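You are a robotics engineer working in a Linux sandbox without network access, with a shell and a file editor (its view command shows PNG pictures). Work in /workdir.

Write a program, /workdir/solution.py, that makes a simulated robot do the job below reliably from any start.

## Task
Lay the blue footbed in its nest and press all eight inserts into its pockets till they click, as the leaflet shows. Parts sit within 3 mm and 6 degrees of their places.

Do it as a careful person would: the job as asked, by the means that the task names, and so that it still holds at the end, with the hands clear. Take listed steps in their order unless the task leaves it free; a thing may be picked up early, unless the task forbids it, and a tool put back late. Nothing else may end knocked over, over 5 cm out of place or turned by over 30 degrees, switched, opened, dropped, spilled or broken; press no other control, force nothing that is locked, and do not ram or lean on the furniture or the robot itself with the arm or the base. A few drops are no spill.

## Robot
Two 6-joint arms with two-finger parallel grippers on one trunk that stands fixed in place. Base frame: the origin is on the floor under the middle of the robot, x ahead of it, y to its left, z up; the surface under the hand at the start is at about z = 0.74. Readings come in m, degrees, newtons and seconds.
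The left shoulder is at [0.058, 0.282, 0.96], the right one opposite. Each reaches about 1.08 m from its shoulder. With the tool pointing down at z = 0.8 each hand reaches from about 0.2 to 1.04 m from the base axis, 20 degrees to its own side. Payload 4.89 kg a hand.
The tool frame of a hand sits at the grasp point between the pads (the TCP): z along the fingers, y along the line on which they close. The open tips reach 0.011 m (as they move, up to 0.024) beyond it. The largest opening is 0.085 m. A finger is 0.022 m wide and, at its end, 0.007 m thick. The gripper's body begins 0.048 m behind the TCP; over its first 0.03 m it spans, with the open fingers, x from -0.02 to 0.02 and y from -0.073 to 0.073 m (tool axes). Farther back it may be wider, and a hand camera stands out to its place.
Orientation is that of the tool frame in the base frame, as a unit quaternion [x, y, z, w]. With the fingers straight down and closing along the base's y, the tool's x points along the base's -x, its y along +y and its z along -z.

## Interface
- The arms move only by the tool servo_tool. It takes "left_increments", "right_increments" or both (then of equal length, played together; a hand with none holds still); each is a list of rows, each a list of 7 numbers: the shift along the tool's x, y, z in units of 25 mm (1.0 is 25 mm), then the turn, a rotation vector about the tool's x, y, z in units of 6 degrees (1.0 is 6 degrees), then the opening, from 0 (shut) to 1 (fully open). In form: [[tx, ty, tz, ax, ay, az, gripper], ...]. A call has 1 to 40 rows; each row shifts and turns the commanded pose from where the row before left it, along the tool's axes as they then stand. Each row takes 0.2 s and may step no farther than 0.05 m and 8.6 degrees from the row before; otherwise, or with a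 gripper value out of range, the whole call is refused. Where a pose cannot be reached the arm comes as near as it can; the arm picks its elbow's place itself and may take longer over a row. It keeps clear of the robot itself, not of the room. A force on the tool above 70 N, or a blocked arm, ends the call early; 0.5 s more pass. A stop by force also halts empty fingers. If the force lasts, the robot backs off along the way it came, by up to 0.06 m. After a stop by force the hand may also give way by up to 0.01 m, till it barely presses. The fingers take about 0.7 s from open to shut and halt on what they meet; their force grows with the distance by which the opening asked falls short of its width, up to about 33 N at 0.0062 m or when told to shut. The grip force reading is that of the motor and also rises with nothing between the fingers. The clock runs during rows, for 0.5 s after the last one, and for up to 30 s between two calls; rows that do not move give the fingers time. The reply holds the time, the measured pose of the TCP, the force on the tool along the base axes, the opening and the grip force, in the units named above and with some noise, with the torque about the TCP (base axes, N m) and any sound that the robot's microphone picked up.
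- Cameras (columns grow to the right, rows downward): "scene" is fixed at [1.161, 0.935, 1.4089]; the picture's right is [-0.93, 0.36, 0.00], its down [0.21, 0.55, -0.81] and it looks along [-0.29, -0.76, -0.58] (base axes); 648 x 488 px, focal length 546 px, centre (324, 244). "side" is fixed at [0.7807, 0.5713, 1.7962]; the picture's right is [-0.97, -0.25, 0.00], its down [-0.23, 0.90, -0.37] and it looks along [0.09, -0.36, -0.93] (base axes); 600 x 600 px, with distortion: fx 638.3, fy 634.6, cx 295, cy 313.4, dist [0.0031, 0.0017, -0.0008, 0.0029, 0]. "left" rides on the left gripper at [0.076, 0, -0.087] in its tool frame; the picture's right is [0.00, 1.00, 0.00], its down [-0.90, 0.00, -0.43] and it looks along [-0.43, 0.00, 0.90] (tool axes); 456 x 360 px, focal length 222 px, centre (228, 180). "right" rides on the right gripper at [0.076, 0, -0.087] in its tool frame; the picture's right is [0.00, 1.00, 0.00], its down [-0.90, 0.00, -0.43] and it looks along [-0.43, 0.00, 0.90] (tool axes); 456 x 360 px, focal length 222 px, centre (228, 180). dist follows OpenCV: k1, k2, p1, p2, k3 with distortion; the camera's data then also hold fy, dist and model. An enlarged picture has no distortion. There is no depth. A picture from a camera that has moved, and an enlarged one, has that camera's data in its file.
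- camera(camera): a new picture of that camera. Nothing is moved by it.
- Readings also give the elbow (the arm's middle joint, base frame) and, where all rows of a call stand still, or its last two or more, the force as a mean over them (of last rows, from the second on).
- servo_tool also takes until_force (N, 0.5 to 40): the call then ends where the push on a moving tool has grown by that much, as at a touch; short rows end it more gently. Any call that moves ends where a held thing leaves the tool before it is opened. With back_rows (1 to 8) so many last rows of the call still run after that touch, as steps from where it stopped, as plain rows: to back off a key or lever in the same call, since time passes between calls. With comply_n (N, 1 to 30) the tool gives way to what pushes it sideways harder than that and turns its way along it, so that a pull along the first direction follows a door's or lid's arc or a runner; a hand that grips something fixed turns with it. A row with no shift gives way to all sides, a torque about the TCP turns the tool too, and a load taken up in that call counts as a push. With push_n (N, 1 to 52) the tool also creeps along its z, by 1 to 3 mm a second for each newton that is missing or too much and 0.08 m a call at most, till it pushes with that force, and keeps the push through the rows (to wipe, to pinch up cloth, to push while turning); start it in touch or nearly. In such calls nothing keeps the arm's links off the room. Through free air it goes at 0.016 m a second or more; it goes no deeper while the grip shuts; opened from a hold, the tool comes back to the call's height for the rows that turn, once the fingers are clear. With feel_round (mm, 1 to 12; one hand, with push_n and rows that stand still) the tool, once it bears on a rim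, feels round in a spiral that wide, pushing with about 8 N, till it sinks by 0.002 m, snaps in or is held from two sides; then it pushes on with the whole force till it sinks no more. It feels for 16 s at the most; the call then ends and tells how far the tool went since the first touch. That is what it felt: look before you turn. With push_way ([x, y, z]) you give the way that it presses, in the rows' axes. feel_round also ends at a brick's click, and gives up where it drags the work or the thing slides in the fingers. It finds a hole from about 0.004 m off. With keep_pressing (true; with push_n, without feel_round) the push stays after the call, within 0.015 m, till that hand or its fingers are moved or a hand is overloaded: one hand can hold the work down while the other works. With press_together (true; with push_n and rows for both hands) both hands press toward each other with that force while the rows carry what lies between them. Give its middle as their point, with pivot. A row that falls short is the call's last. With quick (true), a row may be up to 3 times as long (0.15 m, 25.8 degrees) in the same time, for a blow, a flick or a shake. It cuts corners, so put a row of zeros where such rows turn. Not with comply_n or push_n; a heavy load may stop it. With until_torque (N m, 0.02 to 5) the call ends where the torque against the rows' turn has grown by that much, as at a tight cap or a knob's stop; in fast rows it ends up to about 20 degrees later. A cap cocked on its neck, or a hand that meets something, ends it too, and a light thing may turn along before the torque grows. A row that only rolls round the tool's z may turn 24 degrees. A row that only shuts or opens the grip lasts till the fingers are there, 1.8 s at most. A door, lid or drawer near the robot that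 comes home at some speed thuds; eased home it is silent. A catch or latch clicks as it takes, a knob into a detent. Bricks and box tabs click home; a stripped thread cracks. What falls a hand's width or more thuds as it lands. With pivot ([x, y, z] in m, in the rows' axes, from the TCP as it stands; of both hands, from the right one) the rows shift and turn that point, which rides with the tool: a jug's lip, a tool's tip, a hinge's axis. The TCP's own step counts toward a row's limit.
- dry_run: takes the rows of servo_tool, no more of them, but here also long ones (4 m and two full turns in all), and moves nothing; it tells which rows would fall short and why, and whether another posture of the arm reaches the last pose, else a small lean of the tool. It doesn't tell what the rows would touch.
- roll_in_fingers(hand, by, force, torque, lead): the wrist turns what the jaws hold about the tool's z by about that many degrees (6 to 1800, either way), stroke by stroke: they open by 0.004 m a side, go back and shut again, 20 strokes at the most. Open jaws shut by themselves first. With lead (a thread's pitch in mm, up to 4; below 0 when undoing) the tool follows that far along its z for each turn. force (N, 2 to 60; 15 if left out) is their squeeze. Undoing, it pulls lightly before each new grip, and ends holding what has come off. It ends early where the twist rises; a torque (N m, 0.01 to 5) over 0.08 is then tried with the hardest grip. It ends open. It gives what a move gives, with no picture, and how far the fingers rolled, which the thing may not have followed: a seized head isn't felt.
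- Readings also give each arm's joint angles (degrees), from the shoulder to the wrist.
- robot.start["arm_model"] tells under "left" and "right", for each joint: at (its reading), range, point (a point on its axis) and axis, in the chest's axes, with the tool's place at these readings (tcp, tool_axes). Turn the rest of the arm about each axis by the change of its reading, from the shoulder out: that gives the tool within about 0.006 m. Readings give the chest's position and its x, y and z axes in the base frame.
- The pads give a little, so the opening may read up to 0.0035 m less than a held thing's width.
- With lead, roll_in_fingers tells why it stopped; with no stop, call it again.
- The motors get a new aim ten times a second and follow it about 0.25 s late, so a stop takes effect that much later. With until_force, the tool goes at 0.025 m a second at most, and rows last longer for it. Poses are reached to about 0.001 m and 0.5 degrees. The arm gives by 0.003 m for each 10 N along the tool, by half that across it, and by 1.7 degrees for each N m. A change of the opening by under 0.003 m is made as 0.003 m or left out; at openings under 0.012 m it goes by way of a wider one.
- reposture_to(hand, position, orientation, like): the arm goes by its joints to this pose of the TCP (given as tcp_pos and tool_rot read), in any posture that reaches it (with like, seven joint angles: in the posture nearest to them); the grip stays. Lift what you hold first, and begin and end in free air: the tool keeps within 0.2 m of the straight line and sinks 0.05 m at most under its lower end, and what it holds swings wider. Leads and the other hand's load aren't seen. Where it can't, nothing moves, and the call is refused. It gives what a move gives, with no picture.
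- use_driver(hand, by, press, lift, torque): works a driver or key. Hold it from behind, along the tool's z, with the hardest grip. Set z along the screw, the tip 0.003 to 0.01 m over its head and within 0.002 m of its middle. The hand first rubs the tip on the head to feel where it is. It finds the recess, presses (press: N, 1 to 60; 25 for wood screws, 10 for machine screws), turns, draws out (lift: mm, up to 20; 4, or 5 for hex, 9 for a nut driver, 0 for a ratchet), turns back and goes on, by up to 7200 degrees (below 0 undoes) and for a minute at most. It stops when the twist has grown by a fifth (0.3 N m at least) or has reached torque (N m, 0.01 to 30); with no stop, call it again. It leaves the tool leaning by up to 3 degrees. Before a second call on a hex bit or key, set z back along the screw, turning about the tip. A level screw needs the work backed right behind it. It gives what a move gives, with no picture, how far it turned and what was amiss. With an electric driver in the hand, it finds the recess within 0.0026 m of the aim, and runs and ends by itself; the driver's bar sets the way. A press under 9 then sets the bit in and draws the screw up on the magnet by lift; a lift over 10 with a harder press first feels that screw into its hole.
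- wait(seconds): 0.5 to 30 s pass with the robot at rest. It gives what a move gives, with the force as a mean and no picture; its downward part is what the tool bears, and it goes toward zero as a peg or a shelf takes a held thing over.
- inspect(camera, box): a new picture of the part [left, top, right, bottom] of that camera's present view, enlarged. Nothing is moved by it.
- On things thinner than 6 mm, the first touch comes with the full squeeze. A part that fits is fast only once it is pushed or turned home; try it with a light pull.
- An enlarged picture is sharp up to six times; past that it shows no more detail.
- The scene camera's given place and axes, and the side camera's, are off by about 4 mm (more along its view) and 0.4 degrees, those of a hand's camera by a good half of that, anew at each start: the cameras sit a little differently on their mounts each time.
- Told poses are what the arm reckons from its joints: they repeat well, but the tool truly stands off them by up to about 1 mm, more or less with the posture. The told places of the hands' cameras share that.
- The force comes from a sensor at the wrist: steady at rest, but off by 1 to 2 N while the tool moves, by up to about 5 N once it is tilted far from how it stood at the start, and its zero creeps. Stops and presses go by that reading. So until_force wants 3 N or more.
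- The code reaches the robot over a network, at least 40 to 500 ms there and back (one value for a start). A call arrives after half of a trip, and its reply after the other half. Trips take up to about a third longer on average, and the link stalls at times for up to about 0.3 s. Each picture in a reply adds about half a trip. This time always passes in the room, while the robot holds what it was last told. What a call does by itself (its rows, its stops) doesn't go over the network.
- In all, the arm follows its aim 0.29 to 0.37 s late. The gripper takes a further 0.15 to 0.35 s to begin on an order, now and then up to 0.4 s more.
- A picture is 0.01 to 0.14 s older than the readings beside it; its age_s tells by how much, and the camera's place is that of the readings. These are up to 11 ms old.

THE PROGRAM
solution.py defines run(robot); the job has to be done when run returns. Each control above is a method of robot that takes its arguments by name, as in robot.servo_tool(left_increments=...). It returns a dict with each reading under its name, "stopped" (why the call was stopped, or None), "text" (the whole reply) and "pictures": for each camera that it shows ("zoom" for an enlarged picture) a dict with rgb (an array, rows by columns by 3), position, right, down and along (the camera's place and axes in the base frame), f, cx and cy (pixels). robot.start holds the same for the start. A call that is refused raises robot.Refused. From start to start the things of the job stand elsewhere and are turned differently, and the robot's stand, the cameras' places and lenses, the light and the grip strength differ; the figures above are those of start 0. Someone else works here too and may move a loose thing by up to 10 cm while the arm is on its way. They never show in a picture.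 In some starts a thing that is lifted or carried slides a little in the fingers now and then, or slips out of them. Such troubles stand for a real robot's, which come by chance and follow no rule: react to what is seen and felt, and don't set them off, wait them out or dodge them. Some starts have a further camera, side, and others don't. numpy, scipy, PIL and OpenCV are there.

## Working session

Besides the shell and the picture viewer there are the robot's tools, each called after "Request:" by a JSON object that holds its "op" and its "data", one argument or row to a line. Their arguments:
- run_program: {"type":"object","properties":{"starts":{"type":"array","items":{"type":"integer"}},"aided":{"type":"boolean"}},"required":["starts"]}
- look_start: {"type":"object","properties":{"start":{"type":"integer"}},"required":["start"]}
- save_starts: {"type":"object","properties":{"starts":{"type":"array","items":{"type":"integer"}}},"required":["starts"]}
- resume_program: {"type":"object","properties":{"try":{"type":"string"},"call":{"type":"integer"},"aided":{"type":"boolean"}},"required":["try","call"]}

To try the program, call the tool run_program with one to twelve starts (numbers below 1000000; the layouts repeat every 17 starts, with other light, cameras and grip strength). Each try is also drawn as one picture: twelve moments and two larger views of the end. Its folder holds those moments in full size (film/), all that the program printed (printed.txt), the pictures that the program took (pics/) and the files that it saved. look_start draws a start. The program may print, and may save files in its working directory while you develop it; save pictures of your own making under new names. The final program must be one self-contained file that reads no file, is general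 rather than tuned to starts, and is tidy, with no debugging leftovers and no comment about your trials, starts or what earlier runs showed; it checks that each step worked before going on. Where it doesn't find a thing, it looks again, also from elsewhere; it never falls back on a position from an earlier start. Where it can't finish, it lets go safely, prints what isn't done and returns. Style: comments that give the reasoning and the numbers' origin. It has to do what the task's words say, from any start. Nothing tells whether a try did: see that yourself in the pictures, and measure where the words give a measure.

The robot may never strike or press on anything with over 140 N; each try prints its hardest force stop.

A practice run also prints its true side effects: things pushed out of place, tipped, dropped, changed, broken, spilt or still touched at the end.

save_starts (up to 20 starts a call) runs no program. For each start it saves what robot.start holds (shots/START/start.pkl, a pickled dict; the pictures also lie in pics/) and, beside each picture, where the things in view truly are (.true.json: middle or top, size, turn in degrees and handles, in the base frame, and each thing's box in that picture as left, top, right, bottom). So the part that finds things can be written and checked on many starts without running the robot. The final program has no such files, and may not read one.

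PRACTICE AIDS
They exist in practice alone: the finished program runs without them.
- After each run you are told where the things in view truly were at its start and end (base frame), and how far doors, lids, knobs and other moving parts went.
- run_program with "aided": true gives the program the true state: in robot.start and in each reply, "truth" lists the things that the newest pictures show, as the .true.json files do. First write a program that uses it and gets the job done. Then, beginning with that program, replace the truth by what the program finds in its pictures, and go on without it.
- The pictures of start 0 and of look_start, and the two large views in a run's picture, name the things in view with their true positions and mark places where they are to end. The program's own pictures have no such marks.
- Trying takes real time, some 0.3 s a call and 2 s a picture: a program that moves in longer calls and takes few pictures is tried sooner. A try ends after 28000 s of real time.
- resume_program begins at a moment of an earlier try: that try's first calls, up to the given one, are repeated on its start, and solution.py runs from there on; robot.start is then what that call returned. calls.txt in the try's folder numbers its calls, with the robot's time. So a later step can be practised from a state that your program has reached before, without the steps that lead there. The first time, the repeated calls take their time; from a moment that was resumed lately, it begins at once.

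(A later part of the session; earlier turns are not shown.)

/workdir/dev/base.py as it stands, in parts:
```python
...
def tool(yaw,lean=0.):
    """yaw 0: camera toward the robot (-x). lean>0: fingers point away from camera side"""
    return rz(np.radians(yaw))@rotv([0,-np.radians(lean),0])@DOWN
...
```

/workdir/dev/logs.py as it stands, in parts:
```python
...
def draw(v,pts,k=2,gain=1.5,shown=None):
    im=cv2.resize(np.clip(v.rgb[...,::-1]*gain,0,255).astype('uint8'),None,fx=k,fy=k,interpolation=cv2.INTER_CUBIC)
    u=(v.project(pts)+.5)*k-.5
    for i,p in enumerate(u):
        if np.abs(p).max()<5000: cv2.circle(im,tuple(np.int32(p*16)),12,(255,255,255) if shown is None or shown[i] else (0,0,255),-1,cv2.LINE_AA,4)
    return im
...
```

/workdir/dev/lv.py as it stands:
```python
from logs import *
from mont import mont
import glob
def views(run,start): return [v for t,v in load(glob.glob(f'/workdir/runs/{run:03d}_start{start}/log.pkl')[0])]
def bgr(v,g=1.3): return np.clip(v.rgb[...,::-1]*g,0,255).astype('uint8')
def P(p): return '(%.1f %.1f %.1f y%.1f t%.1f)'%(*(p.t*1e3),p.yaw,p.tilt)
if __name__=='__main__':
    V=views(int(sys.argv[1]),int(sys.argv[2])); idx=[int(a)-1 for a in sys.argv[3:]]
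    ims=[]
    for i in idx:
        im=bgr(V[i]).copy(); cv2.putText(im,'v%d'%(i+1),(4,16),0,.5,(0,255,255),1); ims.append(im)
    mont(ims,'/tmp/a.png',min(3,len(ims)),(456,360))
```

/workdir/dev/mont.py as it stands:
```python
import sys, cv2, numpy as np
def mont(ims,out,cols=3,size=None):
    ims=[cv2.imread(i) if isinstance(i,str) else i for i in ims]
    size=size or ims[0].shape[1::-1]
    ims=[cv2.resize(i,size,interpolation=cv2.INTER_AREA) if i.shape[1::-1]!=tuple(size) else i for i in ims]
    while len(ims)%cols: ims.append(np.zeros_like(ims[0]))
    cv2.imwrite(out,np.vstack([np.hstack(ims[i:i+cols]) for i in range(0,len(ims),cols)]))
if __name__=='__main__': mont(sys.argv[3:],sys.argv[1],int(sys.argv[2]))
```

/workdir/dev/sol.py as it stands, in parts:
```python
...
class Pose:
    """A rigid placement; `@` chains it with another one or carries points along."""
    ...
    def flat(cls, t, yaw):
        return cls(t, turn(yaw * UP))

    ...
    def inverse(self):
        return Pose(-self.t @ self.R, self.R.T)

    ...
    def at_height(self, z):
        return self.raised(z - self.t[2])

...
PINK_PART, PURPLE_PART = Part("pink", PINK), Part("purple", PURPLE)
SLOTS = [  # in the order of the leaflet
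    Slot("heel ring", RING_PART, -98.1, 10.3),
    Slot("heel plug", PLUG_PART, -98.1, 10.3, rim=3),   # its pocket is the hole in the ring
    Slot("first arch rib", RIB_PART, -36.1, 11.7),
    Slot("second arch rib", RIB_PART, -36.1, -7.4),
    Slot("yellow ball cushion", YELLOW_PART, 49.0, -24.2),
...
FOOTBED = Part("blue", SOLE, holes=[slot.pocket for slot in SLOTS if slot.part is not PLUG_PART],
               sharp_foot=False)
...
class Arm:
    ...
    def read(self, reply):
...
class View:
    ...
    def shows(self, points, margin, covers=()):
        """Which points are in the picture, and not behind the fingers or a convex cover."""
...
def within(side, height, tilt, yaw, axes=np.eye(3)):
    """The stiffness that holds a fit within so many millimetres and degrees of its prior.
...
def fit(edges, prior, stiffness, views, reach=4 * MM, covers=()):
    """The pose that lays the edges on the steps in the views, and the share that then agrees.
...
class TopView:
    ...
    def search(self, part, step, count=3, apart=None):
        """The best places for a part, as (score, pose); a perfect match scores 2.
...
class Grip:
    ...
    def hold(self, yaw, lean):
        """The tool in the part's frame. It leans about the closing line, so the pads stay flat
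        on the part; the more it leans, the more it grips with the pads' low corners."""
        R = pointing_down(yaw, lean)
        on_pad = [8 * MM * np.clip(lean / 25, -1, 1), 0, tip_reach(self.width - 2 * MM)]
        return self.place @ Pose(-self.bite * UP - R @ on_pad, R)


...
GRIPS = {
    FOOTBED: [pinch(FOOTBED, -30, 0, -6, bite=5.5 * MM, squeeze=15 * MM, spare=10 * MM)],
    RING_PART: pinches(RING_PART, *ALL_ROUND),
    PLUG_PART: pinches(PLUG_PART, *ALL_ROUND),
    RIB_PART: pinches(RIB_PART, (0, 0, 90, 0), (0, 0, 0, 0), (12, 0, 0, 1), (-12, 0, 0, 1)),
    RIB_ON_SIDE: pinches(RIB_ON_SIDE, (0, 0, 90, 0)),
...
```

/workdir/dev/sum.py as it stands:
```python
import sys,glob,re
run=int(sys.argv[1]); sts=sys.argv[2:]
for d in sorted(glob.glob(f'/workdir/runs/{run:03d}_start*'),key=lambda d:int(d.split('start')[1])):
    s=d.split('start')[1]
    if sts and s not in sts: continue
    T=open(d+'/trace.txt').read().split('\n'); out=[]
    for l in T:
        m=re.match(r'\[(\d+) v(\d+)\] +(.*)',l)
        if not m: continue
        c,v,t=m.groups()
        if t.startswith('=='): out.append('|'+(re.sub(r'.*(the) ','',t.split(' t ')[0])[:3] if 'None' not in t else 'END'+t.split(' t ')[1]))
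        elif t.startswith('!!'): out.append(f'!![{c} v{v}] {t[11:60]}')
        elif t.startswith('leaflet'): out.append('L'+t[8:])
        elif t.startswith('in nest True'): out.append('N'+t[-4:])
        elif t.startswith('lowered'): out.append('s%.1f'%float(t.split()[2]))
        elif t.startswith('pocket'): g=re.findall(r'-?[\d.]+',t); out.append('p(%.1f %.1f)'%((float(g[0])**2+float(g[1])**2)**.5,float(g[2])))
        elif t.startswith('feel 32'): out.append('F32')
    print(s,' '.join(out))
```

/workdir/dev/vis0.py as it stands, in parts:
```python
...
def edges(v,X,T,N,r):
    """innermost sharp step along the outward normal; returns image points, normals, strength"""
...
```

Request:
{"op": "run_program", "data": {
  "starts": [2,3,12,6,7,9]
}}

```text
start 2: the program ran to its end; ended at 635 s after 273 calls; force stops 0; side effects: none; picture: runs/013_start2/film.png
truly, at the start (base frame, m): footbed nest middle [0.892, 0.221, 0.751], turned 166.0 degrees; blue footbed middle [1.107, 0.361, 0.76], turned -53.0 degrees; heel ring middle [0.864, -0.01, 0.744], turned -38.0 degrees; arch rib middle [0.664, 0.123, 0.744], turned -159.0 degrees; arch rib middle [0.612, 0.036, 0.75], turned -77.0 degrees; green ball cushion middle [0.819, -0.144, 0.75], turned -84.0 degrees; yellow ball cushion middle [0.8, -0.05, 0.752], turned -35.0 degrees; purple toe cushion middle [0.716, -0.083, 0.752], turned -130.0 degrees; pink toe cushion middle [0.731, 0.048, 0.752], turned -167.0 degrees; heel plug middle [0.893, -0.053, 0.746], turned -86.0 degrees; yellow cloth middle [0.621, -0.237, 0.756], its own corners [[0.586, -0.209, 0.759], [0.526, -0.306, 0.741], [0.622, -0.171, 0.751], [0.695, -0.212, 0.745]], 23% lying open; cushion board middle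 [0.73, -0.037, 0.744], turned -135.0 degrees
truly, at the end (base frame, m): footbed nest middle [0.892, 0.221, 0.751], turned 166.0 degrees; blue footbed middle [0.893, 0.221, 0.756], turned 166.0 degrees; heel ring middle [0.985, 0.187, 0.76], turned -83.0 degrees; arch rib middle [0.929, 0.219, 0.76], turned 166.0 degrees; arch rib middle [0.925, 0.201, 0.76], turned -14.0 degrees; green ball cushion middle [0.843, 0.21, 0.76], turned 166.0 degrees; yellow ball cushion middle [0.851, 0.256, 0.76], turned 167.0 degrees; purple toe cushion middle [0.788, 0.223, 0.76], turned 166.0 degrees; pink toe cushion middle [0.799, 0.266, 0.76], turned 166.0 degrees; heel plug middle [0.985, 0.187, 0.761], turned -68.0 degrees; cushion board middle [0.731, -0.037, 0.744], turned -135.0 degrees; yellow cloth middle [0.621, -0.237, 0.756], its own corners [[0.586, -0.209, 0.759], [0.526, -0.306, 0.741], [0.622, -0.171, 0.751], [0.695, -0.212, 0.745]], 23% lying open
To lay the footbed in its nest: it is no longer where it was seen.
The footbed lies in its nest with all eight inserts clicked home.

start 3: the program ran to its end; ended at 674 s after 325 calls; force stops 0; side effects: none; picture: runs/013_start3/film.png
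truly, at the start (base frame, m): footbed nest middle [0.906, 0.204, 0.751], turned 117.0 degrees; blue footbed middle [1.122, 0.411, 0.76], turned -17.0 degrees; heel ring middle [0.733, 0.035, 0.752], turned -115.0 degrees; arch rib middle [0.713, 0.135, 0.75], turned -108.0 degrees; arch rib middle [0.658, 0.043, 0.752], turned -138.0 degrees; green ball cushion middle [0.802, -0.099, 0.752], turned -127.0 degrees; yellow ball cushion middle [0.849, 0.043, 0.751], turned 59.0 degrees; purple toe cushion middle [0.751, -0.048, 0.752], turned -130.0 degrees; pink toe cushion middle [0.863, -0.038, 0.752], turned -144.0 degrees; heel plug middle [0.795, 0.076, 0.754], turned 126.0 degrees; yellow cloth middle [0.656, -0.202, 0.756], its own corners [[0.622, -0.174, 0.759], [0.561, -0.271, 0.741], [0.658, -0.136, 0.751], [0.731, -0.177, 0.745]], 23% lying open; cushion board middle [0.766, -0.002, 0.744], turned -135.0 degrees
truly, at the end (base frame, m): footbed nest middle [0.906, 0.204, 0.751], turned 117.0 degrees; blue footbed middle [0.824, 0.458, 0.744], turned 42.0 degrees; heel ring middle [0.733, 0.035, 0.752], turned -115.0 degrees; arch rib middle [0.713, 0.135, 0.75], turned -108.0 degrees; arch rib middle [0.658, 0.043, 0.752], turned -138.0 degrees; green ball cushion middle [0.802, -0.099, 0.752], turned -127.0 degrees; yellow ball cushion middle [0.849, 0.043, 0.751], turned 59.0 degrees; purple toe cushion middle [0.751, -0.048, 0.752], turned -130.0 degrees; pink toe cushion middle [0.863, -0.038, 0.752], turned -144.0 degrees; heel plug middle [0.795, 0.076, 0.754], turned 126.0 degrees; cushion board middle [0.766, -0.002, 0.744], turned -135.0 degrees
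To lay the footbed in its nest: it can't be found.
To lay the footbed in its nest: it can't be found.
To lay the footbed in its nest: it can't be found.
To lay the footbed in its nest: it can't be found.
To lay the footbed in its nest: it can't be found.
To lay the footbed in its nest: it can't be found.
To lay the footbed in its nest: it can't be found.
To lay the footbed in its nest: the fingers closed on nothing.
To lay the footbed in its nest: it can't be found.
Could not lay the footbed in its nest. Inserts not pressed in: heel ring, heel plug, first arch rib, second arch rib, yellow ball cushion, green ball cushion, pink toe cushion, purple toe cushion.

start 12: the program ran to its end; ended at 471 s after 231 calls; force stops 0; side effects: none; picture: runs/013_start12/film.png
truly, at the start (base frame, m): footbed nest middle [0.913, 0.187, 0.751], turned -140.0 degrees; blue footbed middle [1.125, 0.377, 0.76], turned -26.0 degrees; heel ring middle [0.773, 0.018, 0.752], turned -144.0 degrees; arch rib middle [0.687, 0.108, 0.744], turned -137.0 degrees; arch rib middle [0.612, 0.041, 0.75], turned -55.0 degrees; green ball cushion middle [0.767, -0.134, 0.752], turned -127.0 degrees; yellow ball cushion middle [0.87, -0.04, 0.75], turned -63.0 degrees; purple toe cushion middle [0.716, -0.083, 0.752], turned -130.0 degrees; pink toe cushion middle [0.816, -0.086, 0.752], turned 159.0 degrees; heel plug middle [0.694, 0.03, 0.754], turned -153.0 degrees; yellow cloth middle [0.621, -0.237, 0.756], its own corners [[0.586, -0.209, 0.759], [0.526, -0.306, 0.741], [0.622, -0.171, 0.751], [0.695, -0.212, 0.745]], 23% lying open; cushion board middle [0.73, -0.037, 0.744], turned -135.0 degrees
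truly, at the end (base frame, m): footbed nest middle [0.913, 0.187, 0.751], turned -140.0 degrees; blue footbed middle [0.913, 0.188, 0.756], turned -140.0 degrees; heel ring middle [0.773, 0.018, 0.752], turned -144.0 degrees; arch rib middle [0.687, 0.108, 0.744], turned -137.0 degrees; arch rib middle [0.612, 0.041, 0.75], turned -55.0 degrees; green ball cushion middle [0.767, -0.134, 0.752], turned -127.0 degrees; yellow ball cushion middle [0.87, -0.04, 0.75], turned -63.0 degrees; purple toe cushion middle [0.716, -0.083, 0.752], turned -130.0 degrees; pink toe cushion middle [0.816, -0.086, 0.752], turned 159.0 degrees; heel plug middle [0.694, 0.03, 0.754], turned -153.0 degrees; cushion board middle [0.73, -0.037, 0.744], turned -135.0 degrees; yellow cloth middle [0.621, -0.237, 0.756], its own corners [[0.586, -0.209, 0.759], [0.526, -0.306, 0.741], [0.622, -0.171, 0.751], [0.695, -0.212, 0.745]], 23% lying open
Could not lay the footbed in its nest. Inserts not pressed in: heel ring, heel plug, first arch rib, second arch rib, yellow ball cushion, green ball cushion, pink toe cushion, purple toe cushion.

start 6: the program ran to its end; ended at 434 s after 175 calls; force stops 0; side effects: none; picture: runs/013_start6/film.png
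truly, at the start (base frame, m): footbed nest middle [0.879, 0.219, 0.751], turned -79.0 degrees; blue footbed middle [1.091, 0.361, 0.76], turned -52.0 degrees; heel ring middle [0.665, -0.033, 0.752], turned -135.0 degrees; arch rib middle [0.616, 0.121, 0.744], turned 16.0 degrees; arch rib middle [0.623, 0.008, 0.752], turned -138.0 degrees; green ball cushion middle [0.785, -0.164, 0.752], turned 138.0 degrees; yellow ball cushion middle [0.862, -0.06, 0.752], turned -57.0 degrees; purple toe cushion middle [0.716, -0.083, 0.752], turned -130.0 degrees; pink toe cushion middle [0.802, -0.086, 0.752], turned 47.0 degrees; heel plug middle [0.765, 0.072, 0.746], turned 28.0 degrees; yellow cloth middle [0.621, -0.237, 0.756], its own corners [[0.586, -0.209, 0.759], [0.526, -0.306, 0.741], [0.622, -0.171, 0.751], [0.695, -0.212, 0.745]], 23% lying open; cushion board middle [0.73, -0.037, 0.744], turned -135.0 degrees
truly, at the end (base frame, m): footbed nest middle [0.879, 0.219, 0.751], turned -79.0 degrees; blue footbed middle [0.879, 0.219, 0.756], turned -80.0 degrees; heel ring middle [0.665, -0.033, 0.752], turned -135.0 degrees; arch rib middle [0.616, 0.121, 0.744], turned 16.0 degrees; arch rib middle [0.623, 0.008, 0.752], turned -138.0 degrees; green ball cushion middle [0.785, -0.164, 0.752], turned 138.0 degrees; yellow ball cushion middle [0.862, -0.06, 0.752], turned -57.0 degrees; purple toe cushion middle [0.716, -0.083, 0.752], turned -130.0 degrees; pink toe cushion middle [0.802, -0.086, 0.752], turned 47.0 degrees; heel plug middle [0.765, 0.072, 0.746], turned 28.0 degrees; cushion board middle [0.73, -0.037, 0.744], turned -135.0 degrees; yellow cloth middle [0.621, -0.237, 0.756], its own corners [[0.586, -0.209, 0.759], [0.526, -0.306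, 0.741], [0.622, -0.171, 0.751], [0.695, -0.212, 0.745]], 23% lying open
To lay the footbed in its nest: there is no way to take it.
To lay the footbed in its nest: it is no longer where it was seen.
Could not lay the footbed in its nest. Inserts not pressed in: heel ring, heel plug, first arch rib, second arch rib, yellow ball cushion, green ball cushion, pink toe cushion, purple toe cushion.

start 7: the program ran to its end; ended at 989 s after 439 calls; force stops 0; side effects: none; picture: runs/013_start7/film.png
truly, at the start (base frame, m): footbed nest middle [0.842, 0.279, 0.751], turned -35.0 degrees; blue footbed middle [1.068, 0.487, 0.76], turned -16.0 degrees; heel ring middle [0.629, 0.074, 0.752], turned -135.0 degrees; arch rib middle [0.698, 0.236, 0.744], turned -29.0 degrees; arch rib middle [0.588, 0.114, 0.752], turned -138.0 degrees; green ball cushion middle [0.731, -0.028, 0.752], turned -127.0 degrees; yellow ball cushion middle [0.741, 0.083, 0.752], turned -141.0 degrees; purple toe cushion middle [0.68, 0.023, 0.752], turned -130.0 degrees; pink toe cushion middle [0.694, 0.156, 0.752], turned -169.0 degrees; heel plug middle [0.783, 0.132, 0.746], turned 61.0 degrees; yellow cloth middle [0.585, -0.131, 0.756], its own corners [[0.551, -0.103, 0.759], [0.491, -0.2, 0.741], [0.587, -0.065, 0.751], [0.66, -0.106, 0.745]], 23% lying open; cushion board middle [0.695, 0.069, 0.744], turned -135.0 degrees
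truly, at the end (base frame, m): footbed nest middle [0.84, 0.278, 0.751], turned -34.0 degrees; blue footbed middle [0.84, 0.277, 0.756], turned -34.0 degrees; heel ring middle [0.765, 0.34, 0.761], turned -110.0 degrees; arch rib middle [0.806, 0.291, 0.761], turned -34.0 degrees; arch rib middle [0.817, 0.307, 0.761], turned -34.0 degrees; green ball cushion middle [0.89, 0.271, 0.761], turned -35.0 degrees; yellow ball cushion middle [0.867, 0.229, 0.759], turned -34.0 degrees; purple toe cushion middle [0.68, 0.021, 0.752], turned -129.0 degrees; pink toe cushion middle [0.912, 0.202, 0.76], turned -34.0 degrees; heel plug middle [0.765, 0.341, 0.761], turned 72.0 degrees; cushion board middle [0.695, 0.069, 0.744], turned -135.0 degrees; yellow cloth middle [0.585, -0.131, 0.756], its own corners [[0.551, -0.103, 0.759], [0.491, -0.2, 0.741], [0.587, -0.065, 0.751], [0.66, -0.106, 0.745]], 23% lying open
To press in the purple toe cushion: the fingers closed on nothing.
To lay the footbed in its nest: the move was cut short (stopped in row 1 (left hand): the held thing left the tool; the commanded pose is now the measured one).
To press in the purple toe cushion: the footbed is no longer where it was.
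To lay the footbed in its nest: the move was cut short (stopped in row 4 (left hand): the held thing left the tool; the commanded pose is now the measured one).
To lay the footbed in its nest: the fingers closed on nothing.
To lay the footbed in its nest: it is no longer where it was seen.
To lay the footbed in its nest: the move was cut short (stopped in row 4 (left hand): the held thing left the tool; the commanded pose is now the measured one).
To lay the footbed in its nest: the fingers closed on nothing.
To lay the footbed in its nest: its place in the fingers can't be made out.
To lay the footbed in its nest: the move was cut short (stopped in row 4 (left hand): the held thing left the tool; the commanded pose is now the measured one).
Could not lay the footbed in its nest. Inserts not pressed in: purple toe cushion.

start 9: the program ran to its end; ended at 527 s after 270 calls; force stops 0; side effects: none; picture: runs/013_start9/film.png
truly, at the start (base frame, m): footbed nest middle [0.858, 0.178, 0.751], turned -76.0 degrees; blue footbed middle [1.073, 0.357, 0.76], turned -23.0 degrees; heel ring middle [0.677, -0.029, 0.752], turned 131.0 degrees; arch rib middle [0.665, 0.079, 0.752], turned 120.0 degrees; arch rib middle [0.624, 0.014, 0.752], turned -141.0 degrees; green ball cushion middle [0.76, -0.135, 0.752], turned -130.0 degrees; yellow ball cushion middle [0.775, -0.024, 0.752], turned -144.0 degrees; purple toe cushion middle [0.711, -0.082, 0.752], turned -133.0 degrees; pink toe cushion middle [0.82, -0.065, 0.752], turned 53.0 degrees; heel plug middle [0.712, 0.019, 0.754], turned -141.0 degrees; yellow cloth middle [0.621, -0.237, 0.756], its own corners [[0.586, -0.209, 0.759], [0.526, -0.306, 0.741], [0.622, -0.171,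 0.751], [0.695, -0.212, 0.745]], 23% lying open; cushion board middle [0.729, -0.037, 0.744], turned -138.0 degrees
truly, at the end (base frame, m): footbed nest middle [0.858, 0.178, 0.751], turned -76.0 degrees; blue footbed middle [0.859, 0.178, 0.756], turned -76.0 degrees; heel ring middle [0.846, 0.276, 0.76], turned 159.0 degrees; arch rib middle [0.844, 0.211, 0.76], turned 103.0 degrees; arch rib middle [0.862, 0.216, 0.76], turned -77.0 degrees; green ball cushion middle [0.892, 0.14, 0.76], turned -76.0 degrees; yellow ball cushion middle [0.847, 0.125, 0.76], turned -76.0 degrees; purple toe cushion middle [0.906, 0.085, 0.76], turned -77.0 degrees; pink toe cushion middle [0.863, 0.074, 0.76], turned -76.0 degrees; heel plug middle [0.846, 0.276, 0.761], turned -120.0 degrees; cushion board middle [0.729, -0.037, 0.744], turned -138.0 degrees; yellow cloth middle [0.621, -0.237, 0.756], its own corners [[0.586, -0.209, 0.759], [0.526, -0.306, 0.741], [0.622, -0.171, 0.751], [0.695, -0.212, 0.745]], 23% lying open
To press in the purple toe cushion: the footbed is no longer where it was.
The footbed lies in its nest with all eight inserts clicked home.
```

```bash
cd /workdir && python3 dev/sum.py 13 | cut -c1-1200; for s in 12 6 7 9; do echo "--- $s"; grep -E "in nest|exact blue" runs/013_start$s/trace.txt | cut -c1-110 | head -12; done; echo; sed -n 1,45p runs/013_start3/trace.txt | cut -c1-170
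```

```text
2 |nes L0.85 L0.88 |foo s1.9 |foo !![41 v15] it is no longer where it was seen |foo s1.4 |foo N0.84 |hee s-0.2 p(0.4 2.0) |hee s0.5 p(0.2 1.3) |fir s2.1 p(0.8 2.5) |sec s0.4 p(0.8 2.0) |yel s0.2 p(0.7 2.2) |gre s1.2 p(1.1 3.7) |pin s-0.1 p(0.4 2.1) |pur s0.2 p(1.0 2.4) |foo N0.87 |END628.9
3 |nes L0.77 L0.80 |foo s6.8 |foo !![67 v28] it can't be found |foo !![102 v45] it can't be found |foo !![133 v60] it can't be found |foo !![164 v75] it can't be found |foo !![195 v90] it can't be found |foo !![230 v107] it can't be found |foo !![269 v126] it can't be found |foo !![286 v132] the fingers closed on nothing |foo !![323 v150] it can't be found |foo
6 |nes L0.91 L0.89 |foo s2.1 |foo s1.1 |foo s2.3 |foo !![75 v24] there is no way to take it |foo s1.3 |foo s1.7 |foo s1.3 |foo s1.0 |foo !![154 v47] it is no longer where it was seen |foo s1.1 |foo
7 |nes L0.85 L0.84 |foo s2.1 |foo s1.2 |foo N0.82 |hee s3.1 s3.0 s0.2 p(0.4 2.0) |hee s0.3 p(0.3 1.4) |fir s0.5 p(0.8 2.1) |sec s0.3 p(0.7 2.4) |yel s0.6 p(0.9 2.4) |gre s0.7 p(0.5 2.3) |pin s0.1 p(0.6 2.4) |pur !![232 v68] the fingers closed on nothing |foo !![244 v71] the move was cut short (stopped in row 1 (left ha |foo s2.3 |foo s1.9 |foo N0.83 |pur !![298 v88] the footbed is no longer where it was |foo s1.6 !![314 v91] the move was cut short (stopped in row 4 (left ha |foo !![325 v94] the fingers closed on nothing |foo s2.1 |foo s1.8 |foo s1.9 |foo !![386 v112] it is no longer where it was seen |foo !![397 v115] the move was cut short (stopped in row 4 (left ha |foo !![408 v118] the fingers closed on nothing |foo !![421 v122] its place in the fingers can't be made out |foo s1.1 !![437 v125] the move was cut short (stopped in row 4 (left ha |foo
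9 |nes L0.71 L0.78 |foo s1.6 |foo s1.5 |foo N0.83 |hee s-0.1 p(0.1 1.9) |hee s4.7 p(1.6 4.0) |fir s3.5 s0.3 p(0.7 1.8) |sec s0.7 p(0.4 2.0) |yel s1.9 p(0.7 2.4) |gre s1.5 p(0.6 2.1) |pin s0.4 p(0.4 2.3) |pur !![231 v68] the footbed is no longer where it was |foo s2.6 N0.85 |pur s1.1 p(1.2 2.7) |foo N0.86 |END521.9
12 |nes L0.81 L0.82 |foo s8.4 |foo s1.0 |foo s5.1 s5.5 s2.0 |foo s1.9 |foo s2.4 |foo s4.9 s1.8 |foo s1.8 |foo s2.0 |foo s6.1 s2.4 |foo s5.9 s2.3 |foo
--- 12
[24 v11]  exact blue (1125.1 377.2 763.7 y-25.4 t0.2) 0.89
[24 v11]  in nest False d(0.60 -1.05 -3.88 | -0.0 -0.0 0.1) 0.31
[41 v15]  exact blue (847.3 478.2 748.4 y33.5 t0.5) 0.96
[41 v15]  in nest False d(0.53 -0.74 12.02 | -0.0 -0.0 -1.3) 0.05
[59 v20]  exact blue (913.0 187.3 760.7 y-139.9 t1.5) 0.93
[59 v20]  in nest False d(-0.45 -0.40 -0.66 | -1.1 -1.1 0.6) 0.86
[89 v29]  exact blue (912.8 187.3 760.7 y-139.8 t1.4) 0.94
[89 v29]  in nest False d(-0.35 -0.68 -0.58 | -1.1 -0.9 0.4) 0.85
[107 v34]  exact blue (913.1 187.6 760.8 y-139.8 t1.4) 0.94
[107 v34]  in nest False d(-0.41 -0.78 -0.74 | -1.0 -0.9 0.4) 0.89
[125 v39]  exact blue (913.2 187.7 760.2 y-139.6 t1.3) 0.95
[125 v39]  in nest False d(-0.54 -0.76 -0.14 | -0.9 -0.9 0.3) 0.85
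--- 6
[24 v11]  exact blue (1091.0 361.0 765.0 y-52.5 t0.1) 0.90
[24 v11]  in nest False d(-2.17 -0.48 -4.13 | 0.0 0.0 0.1) 0.28
[39 v14]  exact blue (862.6 469.1 749.2 y17.3 t0.9) 0.96
[39 v14]  in nest False d(-0.52 -1.05 11.95 | -0.0 0.0 -0.3) 0.06
[57 v19]  exact blue (878.3 217.9 760.1 y-79.3 t4.5) 0.89
[57 v19]  in nest False d(0.22 0.89 1.04 | -1.6 4.2 -0.1) 0.85
[75 v24]  exact blue (877.8 218.6 759.0 y-79.8 t4.6) 0.89
[75 v24]  in nest False d(0.60 -0.02 2.05 | -1.2 4.4 0.3) 0.84
[80 v26]  exact blue (877.9 219.8 759.9 y-80.6 t2.8) 0.84
[80 v26]  in nest False d(0.60 -1.81 1.24 | 0.3 2.7 1.2) 0.86
[98 v31]  exact blue (877.6 219.8 759.6 y-80.3 t3.0) 0.86
[98 v31]  in nest False d(0.80 -1.52 1.57 | 0.2 2.9 0.9) 0.89
--- 7
[24 v11]  exact blue (1067.7 487.9 764.5 y-15.9 t4.0) 0.61
[24 v11]  in nest False d(-0.86 -0.60 -4.31 | 0.0 0.0 -0.0) 0.36
[39 v14]  exact blue (798.6 558.3 749.7 y28.2 t0.1) 0.95
[39 v14]  in nest False d(-0.19 0.53 11.86 | -0.0 0.0 -0.5) 0.00
[57 v19]  exact blue (841.7 279.7 761.2 y-35.1 t1.0) 0.85
[57 v19]  in nest True d(-0.53 -0.57 -0.29 | 0.8 -0.5 0.1) 0.82
[238 v70]  exact blue (843.4 279.3 761.8 y-35.0 t1.2) 0.80
[238 v70]  in nest False d(-1.73 -0.06 -0.79 | 0.9 -0.8 0.2) 0.84
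[249 v73]  exact blue (841.4 278.3 760.5 y-34.8 t2.1) 0.78
[249 v73]  in nest False d(-0.10 1.38 0.46 | -1.3 1.6 0.1) 0.82
[267 v78]  exact blue (841.4 279.2 759.9 y-35.2 t2.3) 0.81
[267 v78]  in nest False d(-0.22 0.42 1.04 | -1.8 1.4 0.4) 0.82
--- 9
[24 v11]  exact blue (1073.5 358.8 765.8 y-22.4 t0.3) 0.90
[24 v11]  in nest False d(-0.65 -0.22 -4.14 | 0.0 0.0 -0.0) 0.33
[39 v14]  exact blue (838.9 460.5 750.7 y38.7 t0.4) 0.95
[39 v14]  in nest False d(0.79 -0.28 11.84 | -0.0 0.0 0.6) 0.02
[57 v19]  exact blue (858.8 178.7 761.9 y-76.6 t0.9) 0.82
[57 v19]  in nest True d(-0.47 0.23 -0.11 | -0.0 -1.0 0.6) 0.83
[242 v70]  exact blue (859.9 178.8 762.0 y-76.1 t1.1) 0.85
[242 v70]  in nest True d(-1.77 -0.29 -0.14 | 0.2 -1.2 0.1) 0.85
[268 v78]  exact blue (859.8 178.7 762.0 y-76.1 t1.2) 0.84
[268 v78]  in nest True d(-1.76 -0.31 -0.10 | 0.3 -1.2 0.1) 0.86

[1 v1] == find the nest t 0.0
[8 v4]   astray d(-0.70 1.10 -0.40 | -0.2 -0.1 -0.1)
[9 v5]  leaflet 0.77
[9 v5]  room {'leaflet': ['(1061.9 65.4 740.8 y-135.8 t61.9)'], 'cloth': ['(662.3 -199.4 800.0 y0.0 t0.0)'], 'board': ['(766.0 -4.2 748.0 y44.8 t0.0)']} 220
[11 v6]   markfit d(-2.34 -0.36 4.03 | -0.0 -0.0 1.2) 0.97
[11 v6]  mark (904.9 202.3 756.0 y117.2 t0.0)
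[14 v6]   feel 3.0 True d(0.58 0.04 7.43 | 0.1 -0.0 0.1) F[-0.1, 0.0, 0.8] op 0.0 gf 29.5
[20 v9]  calibrated (905.7 203.9 752.1 y116.7 t0.0) d(1.17 -1.39 4.23 | -0.0 -0.1 0.6)
[20 v9]   markfit d(-0.00 -0.00 -0.00 | -0.0 -0.0 0.0) 0.97
[20 v9]   markfit d(0.01 0.00 0.01 | 0.0 -0.0 -0.0) 0.97
[20 v9]   markfit d(-0.00 0.01 -0.00 | 0.0 0.0 -0.0) 0.96
[20 v9]  leaflet 0.80
[20 v9]  room {'leaflet': ['(1056.1 62.1 739.9 y-135.8 t62.0)'], 'cloth': ['(666.4 -190.3 799.5 y0.0 t0.0)'], 'board': ['(765.1 -2.8 747.5 y44.5 t0.0)']} 219
[20 v9] == lay the footbed in its nest t 43.3
[24 v11]  exact blue (1121.9 410.5 764.3 y-17.1 t0.2) 0.91
[24 v11]  levelled d(-0.11 0.03 0.05 | -0.0 -0.1 -0.0) 0.90
[24 v11]  in nest False d(0.37 -0.27 -4.04 | -0.0 -0.0 0.1) 0.31
[24 v11]  plan 30 ('cost 10.8 w 15.4 bite 3.7', 'take', '(1020.9 422.4 785.6 y162.8 t16.0)', 'goal', '(840.0 440.0 748.5 y27.8 t0.0)')
[28 v12]   feel 4 False d(-0.03 -0.08 -0.07 | 0.3 0.3 0.2) F[-0.3, 1.3, 0.7] op 30.0 gf 0.1
[29 v12]   jaws 0.0 F[0.1, 0.7, 3.0] op 11.5 gf 39.2 d(-0.13 -0.48 1.93 | 0.1 -0.2 -0.0)
[30 v12]  took d(-0.03 -0.55 0.01 | 0.0 0.0 0.3) 0.92 F[-0.7, 1.3, -0.3] op 10.0 gf 39.6
[31 v12]   astray d(-0.59 -0.60 -1.05 | -0.1 0.1 0.3)
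[33 v12]   feel 3.0 True d(0.31 0.60 6.95 | -0.0 0.1 -0.3) F[-0.6, 0.3, -0.2] op 9.6 gf 39.7
[33 v12]   lowered short 6.75 pre [1.01 0.7  0.95] goal (840.0 440.0 747.5 y27.8 t0.0)
[34 v12]   jaws 22.9 F[-0.6, 0.6, 0.4] op 23.3 gf 0.1 d(0.31 0.60 0.12 | -0.0 0.1 -0.3)
[35 v12] == lay the footbed in its nest t 93.8
[41 v15]  exact blue (824.2 456.1 744.1 y41.0 t3.5) 0.65
[53 v21]  exact blue (824.8 455.8 741.4 y40.8 t4.7) 0.63
[63 v26]  exact blue (824.4 455.6 742.0 y40.7 t4.1) 0.64
[67 v28]  exact blue (824.4 455.7 742.4 y40.8 t4.4) 0.64
[67 v28] !! SETBACK it can't be found
[67 v28] == lay the footbed in its nest t 155.6
[74 v31]  exact blue (824.2 456.3 742.9 y41.4 t4.4) 0.63
[78 v33]  exact blue (824.3 456.4 742.4 y41.3 t4.3) 0.64
[82 v35]  exact blue (824.2 456.4 742.9 y41.3 t4.4) 0.63
[83 v35]   astray d(-1.60 -0.40 -0.90 | 0.1 -0.1 -0.0)
[87 v37]   astray d(1.20 0.70 0.10 | -0.2 -0.1 -0.4)
[92 v40]  exact blue (824.3 456.5 742.7 y41.3 t4.4) 0.63
[97 v42]   astray d(0.40 -0.90 -1.40 | 0.2 -0.2 0.3)
[99 v43]   astray d(1.68 0.16 -0.82 | -0.4 0.2 -0.4)
[102 v45]  exact blue (824.3 456.4 741.9 y41.3 t4.1) 0.64
[102 v45] !! SETBACK it can't be found
[102 v45] == lay the footbed in its nest t 223.7
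[109 v48]  exact blue (824.3 455.2 741.2 y40.6 t4.7) 0.66
[113 v50]  exact blue (824.2 455.6 743.3 y40.8 t3.4) 0.73
```

```bash
cd /workdir && grep -E " bed " runs/013_start[279]/trace.txt | sed -E 's/.*start(.)\/trace.txt:\[[0-9]+ (v[0-9]+)\]  bed d\((\S+ \S+ \S+) \| \S+ \S+ (\S+)\) (\S+)/\1 \2 \3 \5/' | tr '\n' '|'; echo; grep -B9 -A3 "closed on nothing" runs/013_start7/trace.txt | head -14 | cut -c1-200;  grep -B5 "footbed is no longer" runs/013_start9/trace.txt | cut -c1-200; cd dev; python3 - <<'E'
from lv import *
A=views(13,9);B=views(13,7);C=views(13,3)
ims=[bgr(A[67]),bgr(A[74]),bgr(B[65]),bgr(B[67]),bgr(C[13]),bgr(C[14])]
mont(ims,'/tmp/a.png',3,(456,360))
E
```

```text
2 v39 0.09 -0.09 0.02 0.91|2 v40 -0.07 -0.23 0.09 0.90|2 v45 0.46 -0.25 0.06 0.89|2 v46 0.22 -0.42 0.08 0.90|2 v51 0.61 -0.70 0.03 0.91|2 v52 0.37 -0.63 -0.00 0.94|2 v58 0.13 -1.12 0.00 0.83|2 v59 -0.06 -1.14 0.04 0.93|2 v64 -0.01 -0.70 -0.00 0.92|2 v65 -0.03 -0.96 -0.01 0.94|2 v70 0.86 -0.70 -0.01 0.93|2 v71 0.95 -1.17 0.11 0.89|2 v76 1.61 -0.66 0.02 0.88|2 v77 1.29 -0.56 0.01 0.91|2 v82 1.47 -0.98 0.04 0.86|2 v83 1.74 -0.95 0.02 0.86|7 v24 -0.68 -0.19 0.02 0.90|7 v25 -0.76 0.08 0.02 0.90|7 v26 -0.61 -0.06 0.03 0.90|7 v27 -0.63 -0.05 0.03 0.94|7 v32 0.14 0.66 0.07 0.93|7 v33 0.05 0.64 0.05 0.85|7 v38 0.28 0.40 0.10 0.91|7 v39 0.26 0.55 0.07 0.91|7 v45 -0.10 -0.18 0.06 0.91|7 v46 0.05 -0.20 0.04 0.88|7 v51 0.63 0.14 0.05 0.91|7 v52 0.58 0.22 0.01 0.92|7 v57 0.82 0.41 0.07 0.84|7 v58 0.75 0.19 0.06 0.82|7 v63 0.71 0.17 0.01 0.88|7 v64 0.64 -0.10 0.01 0.91|9 v24 0.41 -0.22 0.03 0.91|9 v25 0.40 -0.29 0.02 0.94|9 v30 0.36 -0.35 0.00 0.87|9 v31 0.48 -0.35 0.03 0.87|9 v36 -0.01 -0.24 0.04 0.93|9 v37 0.16 -0.16 0.01 0.93|9 v38 -0.02 -0.05 0.01 0.94|9 v44 0.06 -0.02 0.03 0.84|9 v45 -0.28 0.10 -0.02 0.96|9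 v50 0.05 0.00 0.02 0.92|9 v51 0.09 -0.25 0.02 0.96|9 v56 0.53 -0.29 0.04 0.93|9 v57 0.43 0.18 0.05 0.92|9 v62 0.56 -0.10 0.02 0.86|9 v63 0.53 -0.07 0.04 0.88|9 v75 -0.63 -0.45 0.00 0.78|9 v76 -0.53 -0.56 -0.00 0.87|
[220 v64]   feel 18 True d(0.44 0.25 12.00 | 0.0 0.0 0.1) F[-0.3, 0.0, 1.4] op 0.0 gf 35.0
[221 v64] == press in the purple toe cushion t 524.1
[222 v64]   astray d(1.29 -0.64 -0.48 | 0.0 -0.3 -0.1)
[226 v67]  exact purple (680.9 23.2 758.3 y-130.1 t0.1) 0.94
[226 v67]  not level
[226 v67]  plan 6 ('cost 4.1 w 44.5 bite 4.5', 'take', '(674.7 28.3 776.1 y139.9 t0.1)', 'goal', '(938.2 240.6 768.8 y-35.1 t0.0)')
[230 v68]   feel 4 False d(0.10 0.16 0.44 | -0.1 0.3 -0.0) F[0.6, -0.4, -1.0] op 54.3 gf 0.0
[231 v68]   jaws 39.5 F[0.0, 0.2, 4.7] op 39.5 gf 1.2 d(-0.10 0.06 2.84 | -0.2 -0.2 -0.0)
[232 v68]   jaws 54.5 F[0.4, -0.1, -1.1] op 54.3 gf 0.0 d(-0.10 0.06 3.04 | -0.1 -0.1 -0.0)
[232 v68] !! SETBACK the fingers closed on nothing
[232 v68] == lay the footbed in its nest t 549.2
[234 v68]   astray d(-1.09 0.50 -1.90 | 0.0 0.1 0.1)
[237 v69]   astray d(0.56 -0.35 -1.36 | 0.1 0.3 0.1)
--
[223 v66]  plan 6 ('cost 4.0 w 44.5 bite 4.5', 'take', '(706.5 -76.1 775.6 y137.5 t0.0)', 'goal', '(905.0 85.4 769.6 y-76.6 t0.0)')
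[227 v67]   feel 4 False d(0.02 0.40 0.33 | -0.0 -0.1 -0.2) F[-0.2, 0.7, 0.2] op 54.4 gf 0.1
[228 v67]   jaws 39.5 F[-0.8, 0.7, 0.7] op 44.0 gf 14.4 d(0.02 0.30 0.63 | -0.1 0.1 -0.2)
[229 v67]  took d(0.01 0.21 0.03 | -0.0 -0.0 -0.0) 0.82 F[-0.3, 0.3, -0.1] op 44.0 gf 14.8
[231 v68]  in hand d(0.23 0.14 -0.22 | 0.0 4.9 -0.1) [0.57 0.55 0.58 0.58 0.86 0.93 0.91 0.91] F[0.0, 0.1, 0.1] op 44.0 gf 14.5
[231 v68] !! SETBACK the footbed is no longer where it was
```

View /tmp/a.png

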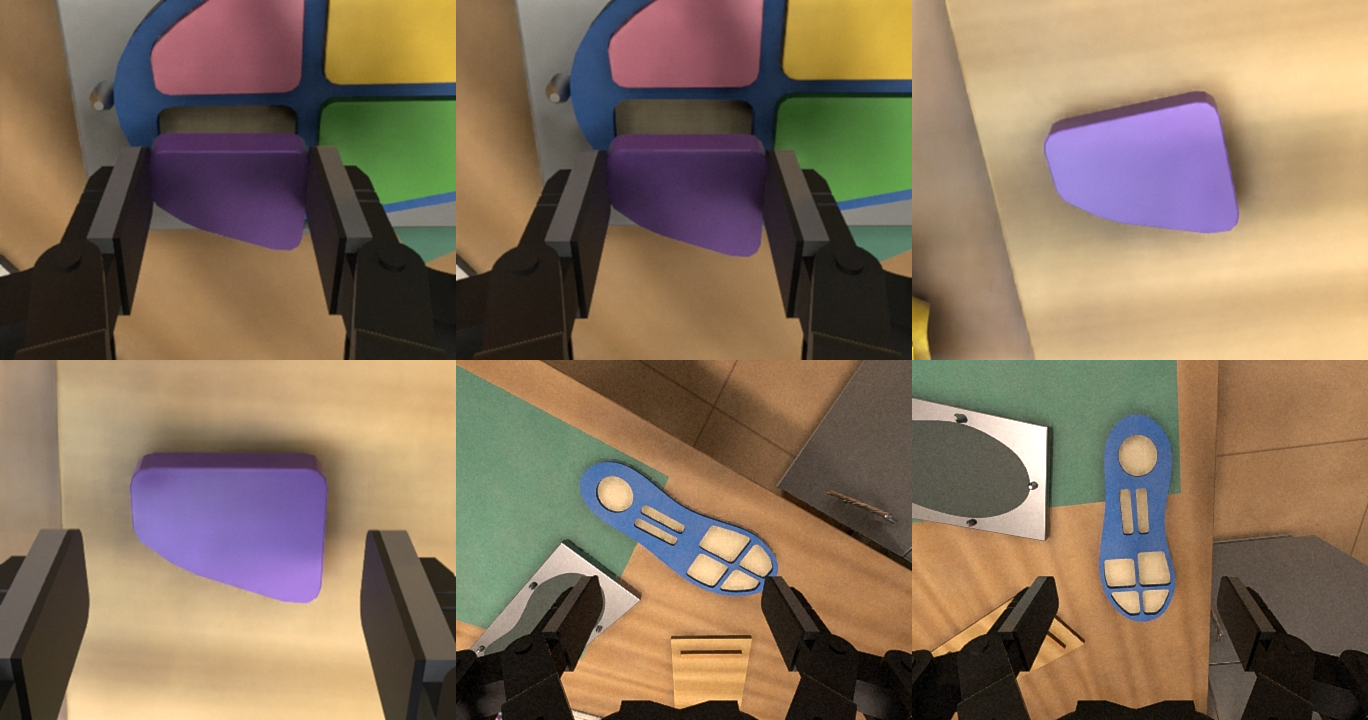

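```bash
cd /workdir && for s in 2 7 9; do python3 - $s <<'E'
import re,sys
T=open(f'/workdir/runs/013_start{sys.argv[1]}/trace.txt').read()
t=float(re.search(r'calibrated \(\S+ \S+ (\S+)',T).group(1))-12.6
print(sys.argv[1],' '.join('%s %.1f t%s|'%(m[0][:3],float(m[1])-t-(12 if m[0]=='red' else 9),m[2]) for m in re.findall(r'exact (\w+) \(\S+ \S+ (\S+) y\S+ t(\S+)\) 0\.[789]',T) if m[0]!='blue'))
E
done
for s in 1 4 5 8 12 16; do python3 - $s <<'E'
import re,sys
T=open(f'/workdir/runs/012_start{sys.argv[1]}/trace.txt').read()
t=float(re.search(r'calibrated \(\S+ \S+ (\S+)',T).group(1))-12.6
print(sys.argv[1],' '.join('%s %.1f t%s|'%(m[0][:3],float(m[1])-t-(12 if m[0]=='red' else 9),m[2]) for m in re.findall(r'exact (\w+) \(\S+ \S+ (\S+) y\S+ t(\S+)\) 0\.[789]',T) if m[0]!='blue'))
E
done
cd dev; python3 - <<'E'
from lv import *
A=views(13,9); v=A[67]
bed=Pose.flat([.8588,.1787,.7616],-76.6)
import re
T=open('/workdir/runs/013_start9/trace.txt').read(); z=float(re.search(r'calibrated \(\S+ \S+ (\S+)',T).group(1))/1e3+.0084; bed=bed.at_height(z)
seated=SLOTS[:7]
covers=[bed@s.place@s.part.corners for s in seated]
held=fit(PURPLE_PART.sure_edges,v.tool@(GRIPS[PURPLE_PART][0].hold(0,0)).inverse(),within(3,1,2,3),[v],.004),fit(PURPLE_PART.sure_edges,v.tool@(GRIPS[PURPLE_PART][0].hold(180,0)).inverse(),within(3,1,2,3),[v],.004)
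h=max(held,key=lambda r:r[1]); print(P(h[0]),h[1])
covers.append(h[0]@PURPLE_PART.corners)
r=fit(FOOTBED.edges,bed,within(2,.2,.1,.5),[v],.003,covers); print(P(bed),P(r[0]),r[1])
pts=r[0]@FOOTBED.edges.points
cv2.imwrite('/tmp/a.png',draw(v,pts,2,1.8,v.shows(pts,.0006,covers)))
E
```

```text
2 ora 0.4 t0.2| red 0.2 t0.2| whi 5.5 t14.1| whi 0.1 t1.8| yel 8.3 t0.3| gre 5.0 t10.2| pin 7.9 t0.4| pur 7.6 t1.4|
7 ora 8.9 t0.6| red 0.9 t0.9| whi 8.1 t1.9| whi 1.2 t2.3| yel 9.0 t0.4| gre 8.6 t0.3| pin 8.7 t0.2| pur 9.5 t0.1| pur 8.4 t0.5|
9 ora 8.2 t0.3| red 8.4 t0.7| whi 8.3 t0.7| whi 5.7 t16.0| yel 8.9 t0.3| gre 8.8 t0.6| pin 8.4 t0.5| pur 9.0 t0.2| pur 8.4 t0.6|
1 ora 7.3 t0.1| red 7.8 t1.0| whi 4.0 t12.3| whi 7.8 t1.2| yel 8.3 t0.8| gre 6.8 t0.3| pin 7.7 t0.6| pur 7.1 t0.6|
4 ora 8.1 t0.3| red 2.3 t35.6| whi -1.0 t2.1| whi 6.2 t18.3| yel 7.9 t0.7| gre 7.9 t0.6| pin 8.1 t0.4| pur 8.4 t0.4| pur 7.6 t0.8|
5 ora 7.4 t0.3| red 8.9 t1.8| whi 7.2 t1.9| whi 5.6 t14.5| yel 7.5 t0.6| gre 5.7 t12.5| gre -0.8 t0.6| pin 7.5 t0.3| pur 8.2 t0.1|
8 ora 8.4 t1.0| red 8.3 t1.2| whi 1.6 t3.5| whi -0.1 t3.4| whi -0.7 t4.5| yel 7.4 t0.4| gre 8.0 t0.9| pin 7.4 t1.3| pur 7.7 t0.5|
12 ora 8.1 t1.1| red 8.4 t1.7| red 8.0 t1.2| whi 6.3 t10.4| whi -0.3 t0.5|
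16 ora 0.4 t0.7| red 8.4 t1.3| whi 2.9 t2.7| whi -0.3 t2.0| whi 7.0 t16.1| yel 7.0 t0.7| yel 7.7 t0.5| gre 8.0 t0.6| pin 7.7 t0.2| pin 0.1 t0.5| pur 8.2 t0.1|
(904.2 85.3 790.9 y-77.1 t2.4) 0.7662668857939614
(858.8 178.7 761.6 y-76.6 t0.0) (856.4 177.9 761.6 y-76.8 t0.0) 0.3455080290654754
```

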